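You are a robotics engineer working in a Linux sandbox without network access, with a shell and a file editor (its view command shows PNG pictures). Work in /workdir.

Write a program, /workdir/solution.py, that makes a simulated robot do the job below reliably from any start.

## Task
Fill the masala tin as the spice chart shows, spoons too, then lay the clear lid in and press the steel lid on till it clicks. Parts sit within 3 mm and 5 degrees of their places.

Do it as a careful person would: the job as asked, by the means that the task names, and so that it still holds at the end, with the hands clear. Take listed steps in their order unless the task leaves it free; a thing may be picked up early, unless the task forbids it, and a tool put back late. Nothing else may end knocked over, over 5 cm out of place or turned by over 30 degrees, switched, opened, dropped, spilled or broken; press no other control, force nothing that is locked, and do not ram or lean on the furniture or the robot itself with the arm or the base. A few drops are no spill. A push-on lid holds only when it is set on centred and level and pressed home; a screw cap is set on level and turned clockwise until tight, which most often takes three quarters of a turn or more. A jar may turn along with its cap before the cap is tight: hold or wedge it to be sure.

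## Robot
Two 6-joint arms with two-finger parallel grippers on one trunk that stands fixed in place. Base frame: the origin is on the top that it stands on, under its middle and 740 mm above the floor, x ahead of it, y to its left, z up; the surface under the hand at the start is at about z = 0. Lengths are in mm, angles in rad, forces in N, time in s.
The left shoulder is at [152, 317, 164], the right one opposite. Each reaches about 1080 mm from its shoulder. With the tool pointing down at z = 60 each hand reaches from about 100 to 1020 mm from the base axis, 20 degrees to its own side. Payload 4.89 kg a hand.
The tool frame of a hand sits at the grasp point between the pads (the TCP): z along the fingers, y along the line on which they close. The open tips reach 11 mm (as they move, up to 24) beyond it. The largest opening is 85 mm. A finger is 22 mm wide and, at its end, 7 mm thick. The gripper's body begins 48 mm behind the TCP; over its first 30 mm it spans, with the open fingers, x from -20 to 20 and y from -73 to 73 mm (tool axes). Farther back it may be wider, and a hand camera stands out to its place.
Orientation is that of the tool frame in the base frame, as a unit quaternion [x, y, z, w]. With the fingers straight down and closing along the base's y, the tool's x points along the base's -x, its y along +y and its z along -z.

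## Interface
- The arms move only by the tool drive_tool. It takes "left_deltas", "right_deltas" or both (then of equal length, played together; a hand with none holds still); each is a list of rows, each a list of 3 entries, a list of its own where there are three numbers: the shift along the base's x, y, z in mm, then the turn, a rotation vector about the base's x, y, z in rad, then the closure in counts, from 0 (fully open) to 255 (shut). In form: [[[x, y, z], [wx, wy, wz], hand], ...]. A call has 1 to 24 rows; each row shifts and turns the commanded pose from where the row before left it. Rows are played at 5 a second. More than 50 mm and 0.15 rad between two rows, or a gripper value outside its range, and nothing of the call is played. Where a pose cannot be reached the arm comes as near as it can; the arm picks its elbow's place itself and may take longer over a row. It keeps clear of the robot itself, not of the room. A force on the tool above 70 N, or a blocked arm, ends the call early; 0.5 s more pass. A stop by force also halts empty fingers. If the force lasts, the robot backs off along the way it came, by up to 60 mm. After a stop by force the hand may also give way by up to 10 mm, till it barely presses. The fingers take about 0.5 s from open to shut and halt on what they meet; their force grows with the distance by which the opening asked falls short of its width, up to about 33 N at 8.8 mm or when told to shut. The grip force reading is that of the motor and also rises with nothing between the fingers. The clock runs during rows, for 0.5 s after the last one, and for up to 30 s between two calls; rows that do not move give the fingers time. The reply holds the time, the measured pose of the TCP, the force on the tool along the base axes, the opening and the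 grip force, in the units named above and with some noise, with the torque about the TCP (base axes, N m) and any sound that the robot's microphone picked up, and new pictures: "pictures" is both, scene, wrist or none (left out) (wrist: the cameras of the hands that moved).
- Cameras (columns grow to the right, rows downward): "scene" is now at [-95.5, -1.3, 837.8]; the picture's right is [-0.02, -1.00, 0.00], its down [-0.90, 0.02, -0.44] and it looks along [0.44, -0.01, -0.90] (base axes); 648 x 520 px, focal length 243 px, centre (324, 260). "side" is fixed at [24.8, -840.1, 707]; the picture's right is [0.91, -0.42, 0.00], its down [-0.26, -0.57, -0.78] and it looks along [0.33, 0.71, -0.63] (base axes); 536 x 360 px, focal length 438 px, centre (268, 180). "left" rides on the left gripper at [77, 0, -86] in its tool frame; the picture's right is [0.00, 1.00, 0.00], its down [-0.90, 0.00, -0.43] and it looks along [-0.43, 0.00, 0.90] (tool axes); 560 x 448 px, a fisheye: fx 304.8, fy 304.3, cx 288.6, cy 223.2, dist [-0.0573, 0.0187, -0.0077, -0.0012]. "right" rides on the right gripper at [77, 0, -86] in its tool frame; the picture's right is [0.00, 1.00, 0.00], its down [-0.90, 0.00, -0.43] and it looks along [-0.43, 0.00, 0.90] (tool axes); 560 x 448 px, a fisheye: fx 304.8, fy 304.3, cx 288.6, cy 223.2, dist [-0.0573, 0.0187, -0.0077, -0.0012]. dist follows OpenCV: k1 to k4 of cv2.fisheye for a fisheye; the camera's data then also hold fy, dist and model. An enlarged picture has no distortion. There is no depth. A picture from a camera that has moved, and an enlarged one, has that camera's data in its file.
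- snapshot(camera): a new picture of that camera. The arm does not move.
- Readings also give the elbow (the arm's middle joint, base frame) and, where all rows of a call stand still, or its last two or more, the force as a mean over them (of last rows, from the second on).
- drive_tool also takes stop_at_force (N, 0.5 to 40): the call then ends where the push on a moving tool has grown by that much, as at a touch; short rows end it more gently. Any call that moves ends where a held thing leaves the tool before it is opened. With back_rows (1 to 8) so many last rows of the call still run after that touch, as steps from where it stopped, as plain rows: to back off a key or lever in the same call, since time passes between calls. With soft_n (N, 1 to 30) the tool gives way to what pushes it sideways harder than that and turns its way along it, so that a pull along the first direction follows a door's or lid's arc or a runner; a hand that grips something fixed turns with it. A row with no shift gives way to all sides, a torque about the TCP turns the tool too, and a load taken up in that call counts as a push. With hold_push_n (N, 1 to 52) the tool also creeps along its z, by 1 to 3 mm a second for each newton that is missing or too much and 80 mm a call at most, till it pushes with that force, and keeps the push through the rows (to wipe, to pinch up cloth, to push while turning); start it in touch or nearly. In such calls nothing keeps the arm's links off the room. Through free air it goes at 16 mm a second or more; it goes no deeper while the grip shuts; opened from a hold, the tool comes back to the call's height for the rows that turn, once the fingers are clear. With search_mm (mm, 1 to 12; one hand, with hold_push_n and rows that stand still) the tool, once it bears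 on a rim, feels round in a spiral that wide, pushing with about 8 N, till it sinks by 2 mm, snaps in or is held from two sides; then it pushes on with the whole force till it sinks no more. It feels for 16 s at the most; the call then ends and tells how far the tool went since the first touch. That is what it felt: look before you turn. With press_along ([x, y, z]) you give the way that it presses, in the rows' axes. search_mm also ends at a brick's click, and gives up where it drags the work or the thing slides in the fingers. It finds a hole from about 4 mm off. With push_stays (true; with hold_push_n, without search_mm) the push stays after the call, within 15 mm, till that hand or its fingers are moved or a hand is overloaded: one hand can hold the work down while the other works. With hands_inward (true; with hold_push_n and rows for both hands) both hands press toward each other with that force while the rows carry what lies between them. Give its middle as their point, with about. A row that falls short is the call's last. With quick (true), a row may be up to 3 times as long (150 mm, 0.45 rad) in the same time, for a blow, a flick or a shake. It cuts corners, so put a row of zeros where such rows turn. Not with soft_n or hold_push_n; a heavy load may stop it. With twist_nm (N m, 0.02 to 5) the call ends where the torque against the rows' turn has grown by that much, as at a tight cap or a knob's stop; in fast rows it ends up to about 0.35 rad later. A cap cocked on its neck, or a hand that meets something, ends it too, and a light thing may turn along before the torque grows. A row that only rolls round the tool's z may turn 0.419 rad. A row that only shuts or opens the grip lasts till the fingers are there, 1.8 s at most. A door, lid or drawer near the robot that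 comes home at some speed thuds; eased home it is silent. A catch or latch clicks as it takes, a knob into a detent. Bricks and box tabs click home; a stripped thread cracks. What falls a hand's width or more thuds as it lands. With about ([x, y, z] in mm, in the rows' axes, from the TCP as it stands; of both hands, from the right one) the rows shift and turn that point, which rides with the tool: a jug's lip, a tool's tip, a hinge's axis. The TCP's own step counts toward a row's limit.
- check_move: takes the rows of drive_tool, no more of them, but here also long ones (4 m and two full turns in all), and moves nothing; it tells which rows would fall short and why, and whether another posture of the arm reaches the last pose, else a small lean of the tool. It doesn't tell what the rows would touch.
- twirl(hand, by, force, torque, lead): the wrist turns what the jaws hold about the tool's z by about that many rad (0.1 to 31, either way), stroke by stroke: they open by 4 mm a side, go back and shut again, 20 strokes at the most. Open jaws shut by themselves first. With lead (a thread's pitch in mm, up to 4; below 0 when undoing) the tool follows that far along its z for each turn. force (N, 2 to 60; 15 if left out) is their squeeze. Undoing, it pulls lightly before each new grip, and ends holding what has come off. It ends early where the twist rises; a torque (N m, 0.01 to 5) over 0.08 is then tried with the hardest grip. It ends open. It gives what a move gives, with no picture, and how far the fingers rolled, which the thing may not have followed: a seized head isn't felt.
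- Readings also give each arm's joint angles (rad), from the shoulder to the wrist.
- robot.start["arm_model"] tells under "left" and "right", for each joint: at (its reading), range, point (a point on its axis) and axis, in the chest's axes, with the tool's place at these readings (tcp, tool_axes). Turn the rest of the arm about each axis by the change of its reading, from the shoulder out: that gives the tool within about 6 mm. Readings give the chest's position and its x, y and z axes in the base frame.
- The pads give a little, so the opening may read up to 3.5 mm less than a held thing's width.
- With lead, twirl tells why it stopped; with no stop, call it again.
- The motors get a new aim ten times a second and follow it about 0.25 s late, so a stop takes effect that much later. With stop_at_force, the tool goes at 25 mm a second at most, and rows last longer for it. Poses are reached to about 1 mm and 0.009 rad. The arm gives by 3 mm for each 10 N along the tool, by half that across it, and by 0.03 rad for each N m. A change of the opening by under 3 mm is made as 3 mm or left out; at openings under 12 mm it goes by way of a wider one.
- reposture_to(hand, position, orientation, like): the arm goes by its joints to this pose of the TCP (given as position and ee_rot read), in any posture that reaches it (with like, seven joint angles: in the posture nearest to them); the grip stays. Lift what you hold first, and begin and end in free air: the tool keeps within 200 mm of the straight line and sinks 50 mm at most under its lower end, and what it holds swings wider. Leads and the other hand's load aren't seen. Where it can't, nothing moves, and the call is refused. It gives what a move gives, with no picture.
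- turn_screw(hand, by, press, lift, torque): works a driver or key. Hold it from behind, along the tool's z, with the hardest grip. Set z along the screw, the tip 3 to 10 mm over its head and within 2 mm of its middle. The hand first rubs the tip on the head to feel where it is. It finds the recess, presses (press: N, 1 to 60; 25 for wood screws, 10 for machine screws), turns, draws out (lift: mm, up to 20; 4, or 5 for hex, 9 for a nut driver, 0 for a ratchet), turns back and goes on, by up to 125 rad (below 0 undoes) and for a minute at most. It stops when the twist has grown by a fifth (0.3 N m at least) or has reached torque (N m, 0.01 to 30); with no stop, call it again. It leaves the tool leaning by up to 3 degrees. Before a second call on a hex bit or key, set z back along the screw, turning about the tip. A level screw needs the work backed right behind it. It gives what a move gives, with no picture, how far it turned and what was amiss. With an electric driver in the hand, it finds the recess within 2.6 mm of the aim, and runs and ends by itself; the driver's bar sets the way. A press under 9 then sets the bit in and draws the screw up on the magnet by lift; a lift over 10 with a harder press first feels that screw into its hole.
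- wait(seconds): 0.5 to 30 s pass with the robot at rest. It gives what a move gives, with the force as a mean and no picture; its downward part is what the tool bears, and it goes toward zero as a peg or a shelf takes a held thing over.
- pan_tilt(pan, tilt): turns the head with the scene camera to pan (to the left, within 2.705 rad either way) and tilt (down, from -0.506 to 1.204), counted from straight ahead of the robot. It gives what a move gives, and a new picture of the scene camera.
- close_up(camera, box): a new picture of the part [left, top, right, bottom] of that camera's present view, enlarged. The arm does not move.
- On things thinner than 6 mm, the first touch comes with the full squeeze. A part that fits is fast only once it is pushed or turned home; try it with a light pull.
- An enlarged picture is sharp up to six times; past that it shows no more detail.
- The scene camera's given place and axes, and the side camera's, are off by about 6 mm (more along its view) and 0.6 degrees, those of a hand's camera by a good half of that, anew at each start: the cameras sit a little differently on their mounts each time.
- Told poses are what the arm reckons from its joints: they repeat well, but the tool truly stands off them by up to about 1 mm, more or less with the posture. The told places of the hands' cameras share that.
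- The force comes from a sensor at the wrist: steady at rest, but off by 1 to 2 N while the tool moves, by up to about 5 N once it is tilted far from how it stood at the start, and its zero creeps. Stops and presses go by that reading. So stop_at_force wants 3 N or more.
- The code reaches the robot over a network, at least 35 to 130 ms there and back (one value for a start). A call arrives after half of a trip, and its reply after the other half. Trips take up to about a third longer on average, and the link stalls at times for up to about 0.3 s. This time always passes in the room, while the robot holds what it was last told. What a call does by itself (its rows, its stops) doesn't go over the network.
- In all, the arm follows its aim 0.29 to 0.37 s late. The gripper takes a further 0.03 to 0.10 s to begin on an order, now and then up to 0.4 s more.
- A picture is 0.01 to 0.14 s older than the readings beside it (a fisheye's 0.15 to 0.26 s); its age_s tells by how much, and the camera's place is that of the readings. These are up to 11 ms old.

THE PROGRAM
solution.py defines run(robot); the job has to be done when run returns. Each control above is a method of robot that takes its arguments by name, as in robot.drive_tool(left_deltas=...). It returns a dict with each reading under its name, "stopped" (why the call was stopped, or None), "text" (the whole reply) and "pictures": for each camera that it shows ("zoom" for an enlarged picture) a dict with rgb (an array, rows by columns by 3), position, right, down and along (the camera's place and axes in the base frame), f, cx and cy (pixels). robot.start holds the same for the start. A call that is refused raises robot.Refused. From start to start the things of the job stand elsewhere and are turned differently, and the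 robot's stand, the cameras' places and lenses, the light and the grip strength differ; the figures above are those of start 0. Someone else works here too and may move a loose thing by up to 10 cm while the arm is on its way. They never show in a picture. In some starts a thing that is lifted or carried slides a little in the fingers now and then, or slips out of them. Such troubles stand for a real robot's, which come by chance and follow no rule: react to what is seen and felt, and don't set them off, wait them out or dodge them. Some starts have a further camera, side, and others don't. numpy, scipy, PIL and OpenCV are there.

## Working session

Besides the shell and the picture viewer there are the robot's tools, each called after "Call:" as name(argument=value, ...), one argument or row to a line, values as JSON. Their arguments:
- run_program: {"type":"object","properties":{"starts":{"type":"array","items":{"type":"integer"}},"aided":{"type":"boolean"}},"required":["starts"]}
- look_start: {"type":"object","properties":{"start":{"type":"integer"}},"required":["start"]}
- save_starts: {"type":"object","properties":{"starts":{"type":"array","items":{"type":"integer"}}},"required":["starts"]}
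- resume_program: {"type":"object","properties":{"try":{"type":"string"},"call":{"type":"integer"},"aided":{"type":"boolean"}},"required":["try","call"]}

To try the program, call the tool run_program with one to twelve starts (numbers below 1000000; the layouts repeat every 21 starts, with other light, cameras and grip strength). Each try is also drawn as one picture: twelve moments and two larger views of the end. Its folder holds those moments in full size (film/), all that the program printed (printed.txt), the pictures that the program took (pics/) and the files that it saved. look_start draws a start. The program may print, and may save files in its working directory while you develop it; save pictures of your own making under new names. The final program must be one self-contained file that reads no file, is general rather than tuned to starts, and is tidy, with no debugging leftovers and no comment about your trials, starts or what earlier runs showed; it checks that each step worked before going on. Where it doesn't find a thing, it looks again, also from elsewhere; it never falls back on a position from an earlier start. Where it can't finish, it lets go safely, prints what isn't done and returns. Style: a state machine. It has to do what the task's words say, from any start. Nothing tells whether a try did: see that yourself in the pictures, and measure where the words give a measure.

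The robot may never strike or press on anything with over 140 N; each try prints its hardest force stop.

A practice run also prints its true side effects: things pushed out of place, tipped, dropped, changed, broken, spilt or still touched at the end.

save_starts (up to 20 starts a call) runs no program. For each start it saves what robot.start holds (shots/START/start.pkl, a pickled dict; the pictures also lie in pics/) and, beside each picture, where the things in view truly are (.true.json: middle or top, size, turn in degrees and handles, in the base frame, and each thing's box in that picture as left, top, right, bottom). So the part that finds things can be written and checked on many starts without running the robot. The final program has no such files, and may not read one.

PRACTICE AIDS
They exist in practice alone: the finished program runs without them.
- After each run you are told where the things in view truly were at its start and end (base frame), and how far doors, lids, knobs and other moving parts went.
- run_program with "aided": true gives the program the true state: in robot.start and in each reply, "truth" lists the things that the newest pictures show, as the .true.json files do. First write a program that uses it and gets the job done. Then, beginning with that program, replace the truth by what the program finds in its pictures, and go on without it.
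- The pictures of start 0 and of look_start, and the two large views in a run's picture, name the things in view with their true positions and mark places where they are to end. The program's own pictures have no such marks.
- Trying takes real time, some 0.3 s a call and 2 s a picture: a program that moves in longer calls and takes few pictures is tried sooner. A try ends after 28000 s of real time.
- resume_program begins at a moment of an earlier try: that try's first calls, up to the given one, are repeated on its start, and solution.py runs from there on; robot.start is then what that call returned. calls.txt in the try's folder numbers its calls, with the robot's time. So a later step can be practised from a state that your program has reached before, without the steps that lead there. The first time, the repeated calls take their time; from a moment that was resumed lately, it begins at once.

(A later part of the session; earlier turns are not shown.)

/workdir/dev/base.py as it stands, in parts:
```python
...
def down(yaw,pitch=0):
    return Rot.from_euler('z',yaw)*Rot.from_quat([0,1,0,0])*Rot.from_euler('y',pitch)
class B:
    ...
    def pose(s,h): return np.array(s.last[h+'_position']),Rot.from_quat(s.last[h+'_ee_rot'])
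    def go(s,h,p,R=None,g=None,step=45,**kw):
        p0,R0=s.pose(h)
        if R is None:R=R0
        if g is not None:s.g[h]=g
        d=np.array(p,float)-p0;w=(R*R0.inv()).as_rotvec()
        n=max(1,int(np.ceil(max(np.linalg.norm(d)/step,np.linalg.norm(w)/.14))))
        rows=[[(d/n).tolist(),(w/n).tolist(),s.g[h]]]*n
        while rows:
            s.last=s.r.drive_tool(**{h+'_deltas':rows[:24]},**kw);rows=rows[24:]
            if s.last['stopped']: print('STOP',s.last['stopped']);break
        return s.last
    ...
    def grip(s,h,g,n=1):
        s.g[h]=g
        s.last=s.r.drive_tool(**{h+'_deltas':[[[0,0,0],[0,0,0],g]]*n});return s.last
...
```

View /workdir/v/t.png

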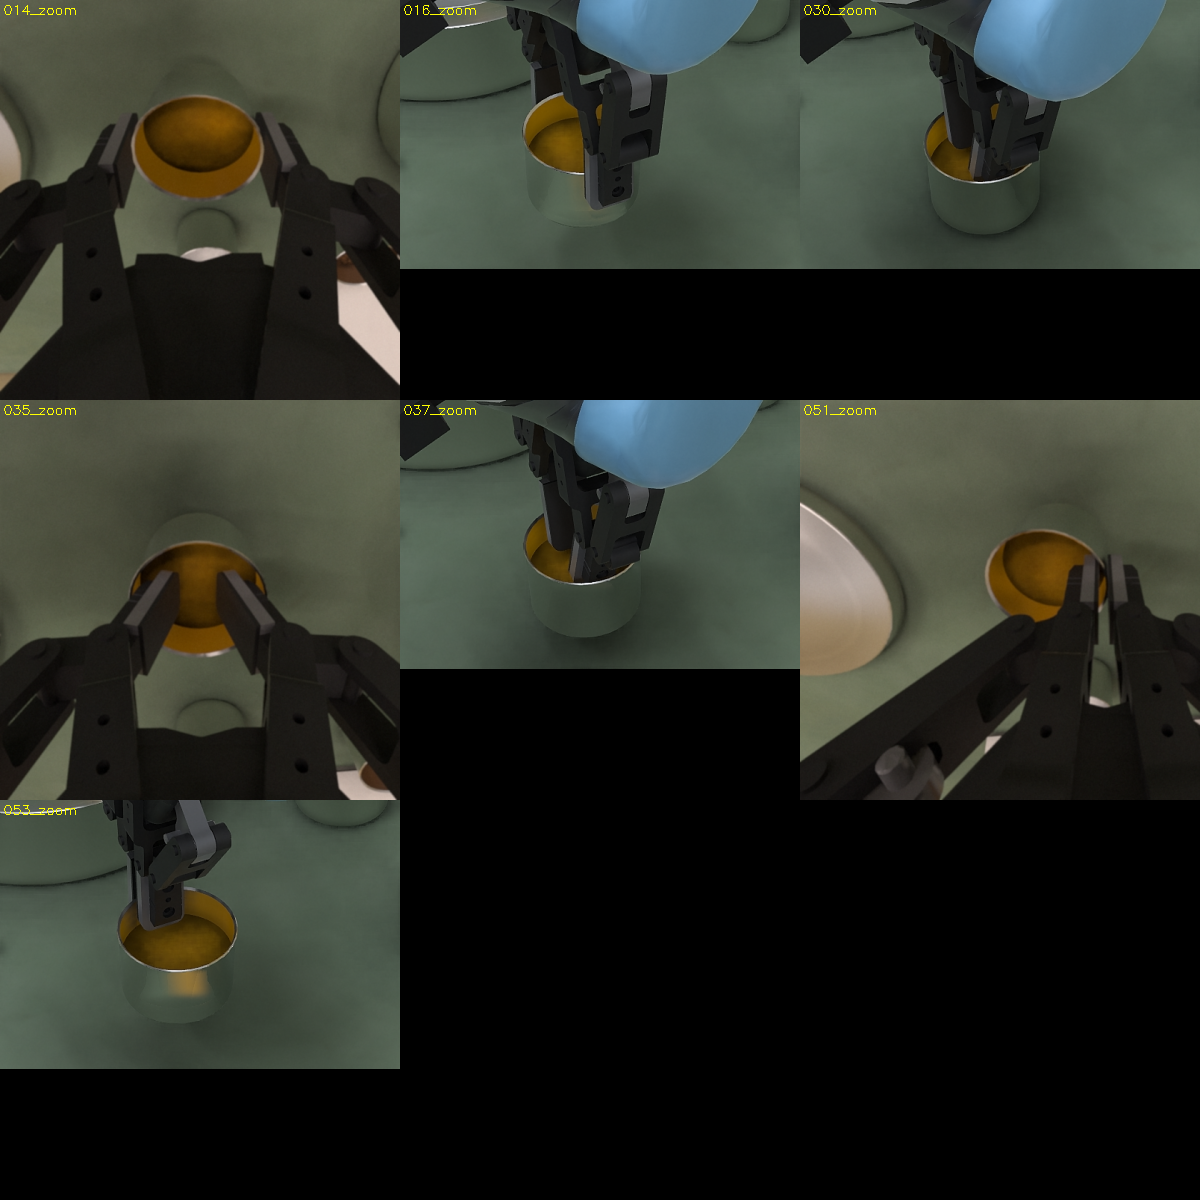

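```bash
cd /workdir; cat dev/base.py > solution.py; cat >> solution.py <<'E'
def run(robot):
    b=B(robot);h='right'
    def T(name):
        for t in b.last['truth']:
            if t['name']==name:return t
    cups=[t for t in robot.start['truth'] if t['name'].endswith('cup')]
    cups.sort(key=lambda t:np.hypot(t['centre'][0]-340,t['centre'][1]+130))
    name=cups[0]['name'];c=np.array(cups[0]['centre'])
    b.go(h,[c[0],c[1],300],down(0))
    for i in range(9):
        b.go(h,[c[0],c[1],130],down(0),g=0,pictures='wrist')
        c2=np.array(T(name)['centre']); 
        if np.linalg.norm(c2-c)>4: print('moved',c,c2)
        c=c2
        if T(name)['tilt']>20: print('tipped');return
        b.go(h,[c[0],c[1],130]);b.go(h,[c[0],c[1],22]);b.grip(h,255)
        out=[]
        def rel():
            t=T(name);p=b.pose(h)[0];out.append((np.round(np.array(t['centre'])-p).astype(int).tolist(),t['tilt'],b.last[h+'_grip_width']))
        rel()
        b.go(h,[c[0],c[1],120],step=(12 if i%2==0 else 40));rel()
        b.go(h,[c[0]-60,c[1]+150,120],step=25);rel()
        b.go(h,[c[0],c[1],120],step=25);rel()
        print(i,out)
        t=T(name)
        if b.last[h+'_grip_width']>50:
            b.go(h,[c[0],c[1],120-t['foot_top_z'][0]+5],step=20)
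            b.go(h,[c[0],c[1],20],stop_at_force=3,step=3)
        b.grip(h,0)
    b.go(h,[c[0],c[1],130])
E
sed -i "s/print('STOP',s.last\['stopped'\]);break/(0 if 'as was asked' in s.last['stopped'] else print('STOP',s.last['stopped']));break/" solution.py dev/base.py
```

```text
(no output)
```

Call:
run_program(
  starts=[0,21,42,63,84,105],
  aided=true,
)

```text
start 0: the program ran to its end; ended at 149 s after 92 calls; force stops 0; side effects: none; picture: runs/010_start0/film.png
truly, at the start (base frame, mm): masala tin middle [300.0, 27.0, 33.0], turned -90.0 degrees; salt cup middle [454.0, -195.0, 20.0], turned -123.0 degrees; turmeric cup middle [288.0, -204.0, 20.0], turned -134.0 degrees; mustard cup middle [506.0, 125.0, 20.0], turned -104.0 degrees; coriander cup middle [128.0, 239.0, 20.0], turned -9.0 degrees; chilli cup middle [145.0, 83.0, 20.0], turned -47.0 degrees; cardamom cup middle [319.0, 175.0, 20.0], turned 91.0 degrees; cumin cup middle [451.0, -62.0, 20.0], turned -159.0 degrees; spice spoon middle [203.0, -96.0, 5.0], turned -8.0 degrees; spice spoon middle [301.0, 473.0, 5.0], turned -162.0 degrees; clear inner lid middle [331.0, 313.0, 9.0], turned -179.0 degrees; masala tin lid middle [338.0, -436.0, 18.0], turned 4.0 degrees; spice chart middle [625.0, -144.0, 133.0], turned -83.0 degrees; masala tin leaflet middle [662.0, 247.0, 133.0], turned -90.0 degrees
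truly, at the end (base frame, mm): masala tin middle [300.0, 27.0, 33.0], turned -90.0 degrees; salt cup middle [454.0, -195.0, 20.0], turned -123.0 degrees; turmeric cup middle [290.0, -205.0, 20.0], turned -128.0 degrees; mustard cup middle [506.0, 125.0, 20.0], turned -104.0 degrees; coriander cup middle [128.0, 239.0, 20.0], turned -9.0 degrees; chilli cup middle [145.0, 83.0, 20.0], turned -47.0 degrees; cardamom cup middle [319.0, 175.0, 20.0], turned 91.0 degrees; cumin cup middle [451.0, -62.0, 20.0], turned -159.0 degrees; spice spoon middle [203.0, -96.0, 5.0], turned -8.0 degrees; spice spoon middle [301.0, 473.0, 5.0], turned -162.0 degrees; clear inner lid middle [331.0, 313.0, 9.0], turned -179.0 degrees; masala tin lid middle [338.0, -436.0, 18.0], turned 4.0 degrees; spice chart middle [625.0, -144.0, 133.0], turned -83.0 degrees
0 [([0, 0, -3], 0, 57.3), ([1, 0, -2], 0, 57.3), ([0, 0, -3], 0, 57.3), ([0, 1, -2], 0, 57.3)]
1 [([1, 0, -2], 0, 57.3), ([1, 0, -2], 0, 57.3), ([1, 1, -2], 0, 57.3), ([1, 0, -3], 0, 57.3)]
2 [([0, 0, -2], 0, 57.3), ([0, 0, -2], 0, 57.3), ([-1, 0, -2], 0, 57.3), ([0, 0, -3], 0, 57.3)]
3 [([1, 0, -3], 0, 57.3), ([0, 0, -3], 0, 57.3), ([0, 0, -2], 0, 57.3), ([0, 0, -2], 0, 57.3)]
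4 [([1, 0, -2], 0, 57.3), ([1, 0, -3], 0, 57.3), ([1, 0, -2], 0, 57.3), ([0, 0, -2], 0, 57.3)]
5 [([0, 0, -3], 0, 57.3), ([0, 0, -3], 0, 57.3), ([0, 0, -3], 0, 57.3), ([0, 0, -3], 0, 57.3)]
6 [([0, 1, -2], 0, 57.3), ([0, 0, -2], 0, 57.3), ([-1, 0, -2], 0, 57.3), ([0, 0, -3], 0, 57.3)]
7 [([0, 0, -2], 0, 57.3), ([-1, 1, -2], 0, 57.3), ([-1, 1, -2], 0, 56.8), ([-1, 0, -1], 0, 56.8)]
8 [([1, 0, -2], 0, 56.8), ([0, 1, -2], 0, 56.8), ([1, 0, -2], 0, 56.8), ([0, 0, -2], 0, 56.8)]

start 21: the program ran to its end; ended at 149 s after 92 calls; force stops 0; side effects: none; picture: runs/010_start21/film.png
truly, at the start (base frame, mm): masala tin middle [300.0, 27.0, 33.0], turned -90.0 degrees; salt cup middle [454.0, -195.0, 20.0], turned -123.0 degrees; turmeric cup middle [288.0, -204.0, 20.0], turned -134.0 degrees; mustard cup middle [506.0, 125.0, 20.0], turned -104.0 degrees; coriander cup middle [128.0, 239.0, 20.0], turned -9.0 degrees; chilli cup middle [145.0, 83.0, 20.0], turned -47.0 degrees; cardamom cup middle [319.0, 175.0, 20.0], turned 91.0 degrees; cumin cup middle [451.0, -62.0, 20.0], turned -159.0 degrees; spice spoon middle [203.0, -96.0, 5.0], turned -8.0 degrees; spice spoon middle [301.0, 473.0, 5.0], turned -162.0 degrees; clear inner lid middle [331.0, 313.0, 9.0], turned -179.0 degrees; masala tin lid middle [338.0, -436.0, 18.0], turned 4.0 degrees; spice chart middle [625.0, -144.0, 133.0], turned -83.0 degrees; masala tin leaflet middle [662.0, 247.0, 133.0], turned -90.0 degrees
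truly, at the end (base frame, mm): masala tin middle [300.0, 27.0, 33.0], turned -90.0 degrees; salt cup middle [454.0, -195.0, 20.0], turned -123.0 degrees; turmeric cup middle [293.0, -204.0, 20.0], turned -133.0 degrees; mustard cup middle [506.0, 125.0, 20.0], turned -104.0 degrees; coriander cup middle [128.0, 239.0, 20.0], turned -9.0 degrees; chilli cup middle [145.0, 83.0, 20.0], turned -47.0 degrees; cardamom cup middle [319.0, 175.0, 20.0], turned 91.0 degrees; cumin cup middle [451.0, -62.0, 20.0], turned -159.0 degrees; spice spoon middle [203.0, -96.0, 5.0], turned -8.0 degrees; spice spoon middle [301.0, 473.0, 5.0], turned -162.0 degrees; clear inner lid middle [331.0, 313.0, 9.0], turned -179.0 degrees; masala tin lid middle [338.0, -436.0, 18.0], turned 4.0 degrees; spice chart middle [625.0, -144.0, 133.0], turned -83.0 degrees; masala tin leaflet middle [662.0, 247.0, 133.0], turned -90.0 degrees
0 [([1, 0, -2], 0, 57.3), ([1, 0, -2], 0, 57.3), ([1, 0, -2], 0, 57.3), ([1, 1, -1], 0, 57.3)]
1 [([0, 0, -2], 0, 57.3), ([1, 0, -3], 0, 57.3), ([1, 0, -3], 0, 57.3), ([1, 0, -2], 0, 57.3)]
2 [([0, 0, -3], 0, 57.3), ([0, 0, -3], 0, 57.3), ([-1, 1, -3], 0, 57.3), ([-1, 0, -3], 0, 57.3)]
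3 [([0, 0, -3], 0, 57.3), ([0, 0, -2], 0, 57.3), ([0, 1, -2], 0, 57.3), ([0, 0, -3], 0, 57.3)]
4 [([0, 0, -3], 0, 57.3), ([1, 0, -3], 0, 57.3), ([1, 0, -2], 0, 57.3), ([0, 1, -3], 0, 57.3)]
5 [([1, 0, -3], 0, 57.3), ([0, 0, -3], 0, 57.3), ([0, 0, -3], 0, 57.3), ([0, 1, -3], 0, 57.3)]
6 [([0, 0, -2], 0, 57.3), ([0, 1, -2], 0, 57.3), ([0, 0, -2], 0, 57.3), ([0, 0, -2], 0, 57.3)]
7 [([0, 0, -3], 0, 57.3), ([0, 0, -2], 0, 57.3), ([1, 0, -3], 0, 57.3), ([0, 0, -2], 0, 57.3)]
8 [([0, 0, -2], 0, 57.3), ([0, 1, -3], 0, 57.3), ([0, 0, -2], 0, 57.3), ([0, 1, -3], 0, 57.3)]

start 42: the program ran to its end; ended at 149 s after 92 calls; force stops 0; side effects: none; picture: runs/010_start42/film.png
truly, at the start (base frame, mm): masala tin middle [300.0, 27.0, 33.0], turned -90.0 degrees; salt cup middle [454.0, -195.0, 20.0], turned -123.0 degrees; turmeric cup middle [288.0, -204.0, 20.0], turned -134.0 degrees; mustard cup middle [506.0, 125.0, 20.0], turned -104.0 degrees; coriander cup middle [128.0, 239.0, 20.0], turned -9.0 degrees; chilli cup middle [145.0, 83.0, 20.0], turned -47.0 degrees; cardamom cup middle [319.0, 175.0, 20.0], turned 91.0 degrees; cumin cup middle [451.0, -62.0, 20.0], turned -159.0 degrees; spice spoon middle [203.0, -96.0, 5.0], turned -8.0 degrees; spice spoon middle [301.0, 473.0, 5.0], turned -162.0 degrees; clear inner lid middle [331.0, 313.0, 9.0], turned -179.0 degrees; masala tin lid middle [338.0, -436.0, 18.0], turned 4.0 degrees; spice chart middle [625.0, -144.0, 133.0], turned -83.0 degrees; masala tin leaflet middle [662.0, 247.0, 133.0], turned -90.0 degrees
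truly, at the end (base frame, mm): masala tin middle [300.0, 27.0, 33.0], turned -90.0 degrees; salt cup middle [454.0, -195.0, 20.0], turned -123.0 degrees; turmeric cup middle [292.0, -205.0, 20.0], turned -133.0 degrees; mustard cup middle [506.0, 125.0, 20.0], turned -104.0 degrees; coriander cup middle [128.0, 239.0, 20.0], turned -9.0 degrees; chilli cup middle [145.0, 83.0, 20.0], turned -47.0 degrees; cardamom cup middle [319.0, 175.0, 20.0], turned 91.0 degrees; cumin cup middle [451.0, -62.0, 20.0], turned -159.0 degrees; spice spoon middle [203.0, -96.0, 5.0], turned -8.0 degrees; spice spoon middle [301.0, 473.0, 5.0], turned -162.0 degrees; clear inner lid middle [331.0, 313.0, 9.0], turned -179.0 degrees; masala tin lid middle [338.0, -436.0, 18.0], turned 4.0 degrees; spice chart middle [625.0, -144.0, 133.0], turned -83.0 degrees; masala tin leaflet middle [662.0, 247.0, 133.0], turned -90.0 degrees
0 [([1, 0, -3], 0, 57.3), ([1, 0, -2], 0, 57.3), ([0, 0, -3], 0, 57.3), ([1, 0, -2], 0, 57.3)]
1 [([0, 0, -2], 0, 57.3), ([0, 0, -1], 0, 57.3), ([0, -1, -2], 0, 57.3), ([0, 0, -2], 0, 57.3)]
2 [([0, 0, -2], 0, 57.3), ([0, 0, -2], 0, 57.3), ([0, -1, -2], 0, 57.3), ([0, 0, -2], 0, 57.3)]
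3 [([0, 0, -1], 0, 57.3), ([1, 0, -2], 0, 57.3), ([1, -1, -2], 0, 57.3), ([1, 0, -1], 0, 57.3)]
4 [([1, 0, -2], 0, 57.3), ([1, 0, -2], 0, 57.3), ([0, -1, -2], 0, 57.3), ([0, 0, -2], 0, 57.3)]
5 [([0, 0, -2], 0, 57.3), ([-1, 0, -2], 0, 57.3), ([0, -1, -2], 0, 57.3), ([0, 0, -2], 0, 57.3)]
6 [([0, 0, -2], 0, 57.3), ([0, 0, -3], 0, 57.3), ([1, 0, -3], 0, 57.3), ([1, 0, -2], 0, 57.3)]
7 [([0, 0, -3], 0, 57.3), ([1, 0, -3], 0, 57.3), ([1, 0, -3], 0, 57.3), ([0, 0, -3], 0, 57.3)]
8 [([0, 0, -2], 0, 57.3), ([1, 0, -2], 0, 57.3), ([2, 0, -2], 0, 57.3), ([1, -1, -2], 0, 57.3)]

start 63: the program ran to its end; ended at 153 s after 92 calls; force stops 0; side effects: none; picture: runs/010_start63/film.png
truly, at the start (base frame, mm): masala tin middle [300.0, 27.0, 33.0], turned -90.0 degrees; salt cup middle [454.0, -195.0, 20.0], turned -123.0 degrees; turmeric cup middle [288.0, -204.0, 20.0], turned -134.0 degrees; mustard cup middle [506.0, 125.0, 20.0], turned -104.0 degrees; coriander cup middle [128.0, 239.0, 20.0], turned -9.0 degrees; chilli cup middle [145.0, 83.0, 20.0], turned -47.0 degrees; cardamom cup middle [319.0, 175.0, 20.0], turned 91.0 degrees; cumin cup middle [451.0, -62.0, 20.0], turned -159.0 degrees; spice spoon middle [203.0, -96.0, 5.0], turned -8.0 degrees; spice spoon middle [301.0, 473.0, 5.0], turned -162.0 degrees; clear inner lid middle [331.0, 313.0, 9.0], turned -179.0 degrees; masala tin lid middle [338.0, -436.0, 18.0], turned 4.0 degrees; spice chart middle [625.0, -144.0, 133.0], turned -83.0 degrees; masala tin leaflet middle [662.0, 247.0, 133.0], turned -90.0 degrees
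truly, at the end (base frame, mm): masala tin middle [300.0, 27.0, 33.0], turned -90.0 degrees; salt cup middle [454.0, -195.0, 20.0], turned -123.0 degrees; turmeric cup middle [292.0, -206.0, 20.0], turned -134.0 degrees; mustard cup middle [506.0, 125.0, 20.0], turned -104.0 degrees; coriander cup middle [128.0, 239.0, 20.0], turned -9.0 degrees; chilli cup middle [145.0, 83.0, 20.0], turned -47.0 degrees; cardamom cup middle [319.0, 175.0, 20.0], turned 91.0 degrees; cumin cup middle [451.0, -62.0, 20.0], turned -159.0 degrees; spice spoon middle [203.0, -96.0, 5.0], turned -8.0 degrees; spice spoon middle [301.0, 473.0, 5.0], turned -162.0 degrees; clear inner lid middle [331.0, 313.0, 9.0], turned -179.0 degrees; masala tin lid middle [338.0, -436.0, 18.0], turned 4.0 degrees; spice chart middle [625.0, -144.0, 133.0], turned -83.0 degrees; masala tin leaflet middle [662.0, 247.0, 133.0], turned -90.0 degrees
0 [([0, 0, -2], 0, 57.1), ([1, 0, -2], 0, 57.1), ([1, 0, -2], 0, 57.1), ([0, 0, -2], 0, 57.1)]
1 [([0, 0, -2], 0, 57.1), ([-1, 0, -2], 0, 57.1), ([0, 0, -2], 0, 57.1), ([0, 0, -2], 0, 57.1)]
2 [([-1, 0, -2], 0, 57.1), ([0, 0, -2], 0, 57.1), ([0, 0, -2], 0, 57.1), ([0, 0, -2], 0, 57.1)]
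3 [([0, 0, -2], 0, 57.1), ([0, 0, -2], 0, 57.1), ([0, 0, -2], 0, 57.1), ([0, 0, -2], 0, 57.1)]
4 [([1, 0, -2], 0, 57.1), ([1, 0, -2], 0, 57.1), ([1, 0, -2], 0, 57.1), ([0, 0, -2], 0, 57.1)]
5 [([0, -1, -2], 0, 57.1), ([0, 0, -2], 0, 57.1), ([0, 0, -2], 0, 57.1), ([0, 0, -2], 0, 57.1)]
6 [([1, 0, -3], 0, 57.1), ([0, 0, -2], 0, 57.1), ([0, 0, -3], 0, 57.1), ([1, 0, -3], 0, 57.1)]
7 [([0, 0, -2], 0, 57.1), ([0, 0, -2], 0, 57.1), ([1, 0, -1], 0, 57.1), ([0, 0, -2], 0, 57.1)]
8 [([0, 0, -2], 0, 57.1), ([0, 0, -2], 0, 57.1), ([0, 0, -2], 0, 57.1), ([0, 0, -2], 0, 57.1)]

start 84: the program ran to its end; ended at 145 s after 92 calls; force stops 0; side effects: none; picture: runs/010_start84/film.png
truly, at the start (base frame, mm): masala tin middle [300.0, 27.0, 33.0], turned -90.0 degrees; salt cup middle [454.0, -195.0, 20.0], turned -123.0 degrees; turmeric cup middle [288.0, -204.0, 20.0], turned -134.0 degrees; mustard cup middle [506.0, 125.0, 20.0], turned -104.0 degrees; coriander cup middle [128.0, 239.0, 20.0], turned -9.0 degrees; chilli cup middle [145.0, 83.0, 20.0], turned -47.0 degrees; cardamom cup middle [319.0, 175.0, 20.0], turned 91.0 degrees; cumin cup middle [451.0, -62.0, 20.0], turned -159.0 degrees; spice spoon middle [203.0, -96.0, 5.0], turned -8.0 degrees; spice spoon middle [301.0, 473.0, 5.0], turned -162.0 degrees; clear inner lid middle [331.0, 313.0, 9.0], turned -179.0 degrees; masala tin lid middle [338.0, -436.0, 18.0], turned 4.0 degrees; spice chart middle [625.0, -144.0, 133.0], turned -83.0 degrees; masala tin leaflet middle [662.0, 247.0, 133.0], turned -90.0 degrees
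truly, at the end (base frame, mm): masala tin middle [300.0, 27.0, 33.0], turned -90.0 degrees; salt cup middle [454.0, -195.0, 20.0], turned -123.0 degrees; turmeric cup middle [291.0, -205.0, 20.0], turned -133.0 degrees; mustard cup middle [506.0, 125.0, 20.0], turned -104.0 degrees; coriander cup middle [128.0, 239.0, 20.0], turned -9.0 degrees; chilli cup middle [145.0, 83.0, 20.0], turned -47.0 degrees; cardamom cup middle [319.0, 175.0, 20.0], turned 91.0 degrees; cumin cup middle [451.0, -62.0, 20.0], turned -159.0 degrees; spice spoon middle [203.0, -96.0, 5.0], turned -8.0 degrees; spice spoon middle [301.0, 473.0, 5.0], turned -162.0 degrees; clear inner lid middle [331.0, 313.0, 9.0], turned -179.0 degrees; masala tin lid middle [338.0, -436.0, 18.0], turned 4.0 degrees; spice chart middle [625.0, -144.0, 133.0], turned -83.0 degrees; masala tin leaflet middle [662.0, 247.0, 133.0], turned -90.0 degrees
0 [([0, -1, -3], 0, 57.3), ([1, 0, -3], 0, 57.3), ([1, 0, -3], 0, 57.3), ([1, 0, -3], 0, 57.3)]
1 [([0, 0, -2], 0, 57.3), ([0, 0, -2], 0, 57.3), ([0, 0, -2], 0, 57.3), ([1, 0, -2], 0, 57.3)]
2 [([1, 0, -2], 0, 57.3), ([2, 0, -2], 0, 57.3), ([1, 0, -2], 0, 57.3), ([2, 0, -2], 0, 57.3)]
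3 [([0, 0, -2], 0, 57.3), ([1, 0, -2], 0, 57.3), ([1, 0, -3], 0, 57.3), ([1, 0, -2], 0, 57.3)]
4 [([1, 0, -2], 0, 57.3), ([1, 0, -2], 0, 57.3), ([0, 0, -3], 0, 57.3), ([1, 0, -2], 0, 57.3)]
5 [([0, 0, -2], 0, 57.3), ([1, 0, -2], 0, 57.3), ([0, 0, -2], 0, 57.3), ([0, 0, -2], 0, 57.3)]
6 [([-1, -1, -2], 0, 57.3), ([0, 0, -3], 0, 57.3), ([0, 0, -2], 0, 57.3), ([0, -1, -2], 0, 57.3)]
7 [([0, 0, -2], 0, 57.3), ([-1, 0, -2], 0, 57.3), ([0, 0, -2], 0, 57.3), ([0, -1, -2], 0, 57.3)]
8 [([0, 0, -2], 0, 57.3), ([0, 0, -2], 0, 57.3), ([1, 0, -2], 0, 57.3), ([0, -1, -2], 0, 57.3)]

start 105: the program ran to its end; ended at 143 s after 90 calls; force stops 1, the hardest at 70 N; side effects: none; picture: runs/010_start105/film.png
truly, at the start (base frame, mm): masala tin middle [300.0, 27.0, 33.0], turned -90.0 degrees; salt cup middle [454.0, -194.0, 20.0], turned -123.0 degrees; turmeric cup middle [288.0, -204.0, 20.0], turned -134.0 degrees; mustard cup middle [505.0, 125.0, 20.0], turned -104.0 degrees; coriander cup middle [128.0, 239.0, 20.0], turned -9.0 degrees; chilli cup middle [145.0, 83.0, 20.0], turned -47.0 degrees; cardamom cup middle [319.0, 175.0, 20.0], turned 91.0 degrees; cumin cup middle [451.0, -61.0, 20.0], turned -159.0 degrees; spice spoon middle [203.0, -96.0, 5.0], turned -8.0 degrees; spice spoon middle [300.0, 473.0, 5.0], turned -162.0 degrees; clear inner lid middle [331.0, 313.0, 9.0], turned -179.0 degrees; masala tin lid middle [338.0, -436.0, 18.0], turned 4.0 degrees; spice chart middle [625.0, -144.0, 133.0], turned -83.0 degrees; masala tin leaflet middle [662.0, 248.0, 133.0], turned -90.0 degrees
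truly, at the end (base frame, mm): masala tin middle [300.0, 27.0, 33.0], turned -90.0 degrees; salt cup middle [454.0, -194.0, 20.0], turned -123.0 degrees; turmeric cup middle [333.0, -251.0, 20.0], turned -147.0 degrees; mustard cup middle [505.0, 125.0, 20.0], turned -104.0 degrees; coriander cup middle [128.0, 239.0, 20.0], turned -9.0 degrees; chilli cup middle [145.0, 83.0, 20.0], turned -47.0 degrees; cardamom cup middle [319.0, 175.0, 20.0], turned 91.0 degrees; cumin cup middle [451.0, -61.0, 20.0], turned -159.0 degrees; spice spoon middle [203.0, -96.0, 5.0], turned -8.0 degrees; spice spoon middle [300.0, 473.0, 5.0], turned -162.0 degrees; clear inner lid middle [331.0, 313.0, 9.0], turned -179.0 degrees; masala tin lid middle [338.0, -436.0, 18.0], turned 4.0 degrees; spice chart middle [625.0, -144.0, 133.0], turned -83.0 degrees
STOP stopped in row 3 (right hand): the force on the tool passed its limit at 70 N (the readings are from after the stop); the commanded pose is now the measured one
STOP stopped in row 3 (right hand): the held thing left the tool; the commanded pose is now the measured one
0 [([24, -30, -16], 55, 0.0), ([40, -47, -53], 0, 0.0), ([100, -197, -100], 0, 0.0), ([40, -48, -100], 0, 0.0)]
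moved [ 288. -204.   20.] [ 328. -251.   20.]
1 [([1, 0, -2], 0, 56.4), ([1, 0, -2], 0, 56.4), ([1, 0, -2], 0, 56.4), ([1, 0, -2], 0, 56.4)]
2 [([1, 0, -2], 0, 56.4), ([1, 0, -2], 0, 56.4), ([1, 0, -3], 0, 56.4), ([1, 0, -2], 0, 56.4)]
3 [([0, 0, -2], 0, 56.4), ([0, 0, -1], 0, 56.4), ([0, 0, -1], 0, 56.4), ([0, 0, -2], 0, 56.4)]
4 [([0, 0, -2], 0, 56.4), ([0, 0, -2], 0, 56.4), ([0, 0, -2], 0, 56.4), ([0, 0, -2], 0, 56.4)]
5 [([1, 0, -2], 0, 56.4), ([1, 0, -2], 0, 56.4), ([0, 0, -2], 0, 56.4), ([0, 0, -2], 0, 56.4)]
6 [([-1, 0, -2], 0, 56.4), ([0, 0, -2], 0, 56.4), ([0, 0, -2], 0, 56.4), ([0, 0, -2], 0, 56.4)]
7 [([0, -1, -3], 0, 56.4), ([0, -1, -2], 0, 56.4), ([1, 0, -3], 0, 56.4), ([1, 0, -3], 0, 56.4)]
8 [([0, 0, -2], 0, 56.4), ([0, 0, -2], 0, 56.4), ([0, 0, -2], 0, 56.4), ([0, 0, -2], 0, 56.4)]
```

```bash
cd /workdir; cat dev/base.py > solution.py; cat >> solution.py <<'E'
def run(robot):
    b=B(robot);h='right'
    def T(name):
        for t in b.last['truth']:
            if t['name']==name:return t
    name='turmeric cup';c=np.array(T(name)['centre'])
    b.go(h,[c[0],c[1],300],down(0))
    for i in range(14):
        for z in (200,150,110,85,65,65):
            b.go(h,[c[0],c[1],z],down(0),g=30,**({'pictures':'wrist'} if (z==200 and i%5==0) else {}))
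            if T(name) is None: b.last=dict(b.last,truth=robot.snapshot(camera='scene')['truth'])
            c2=np.array(T(name)['centre'])
            if np.linalg.norm(c2-c)>4:
                print(i,'moved',z,c,c2,b.last['time_s']);b.go(h,[c2[0],c2[1],z])
            c=c2
        if T(name)['tilt']>20: print('tipped');return
        b.go(h,[c[0],c[1],43],stop_at_force=5);b.grip(h,255)
        out=[]
        def rel():
            t=T(name);p=b.pose(h)[0];out.append((np.round(np.array(t['centre'])-p).astype(int).tolist(),t['tilt'],b.last[h+'_grip_width']))
        rel()
        b.go(h,[c[0],c[1],55],step=12);rel()
        b.go(h,[c[0],c[1],125],step=(12 if i%2==0 else 35));rel()
        b.go(h,[c[0]-60,c[1]+150,125],step=25);rel()
        b.go(h,[c[0],c[1],125],step=25);rel()
        if np.abs(np.array(out[0][0])-out[-1][0]).max()>2 or out[-1][1]>1:print(i,out)
        t=T(name)
        if b.last[h+'_grip_width']>50:
            b.go(h,[c[0],c[1],125-t['foot_top_z'][0]+5],step=20)
            b.go(h,[c[0],c[1],30],stop_at_force=3,step=3)
        b.grip(h,30)
        b.go(h,[c[0],c[1],130])
E
```

```text
(no output)
```

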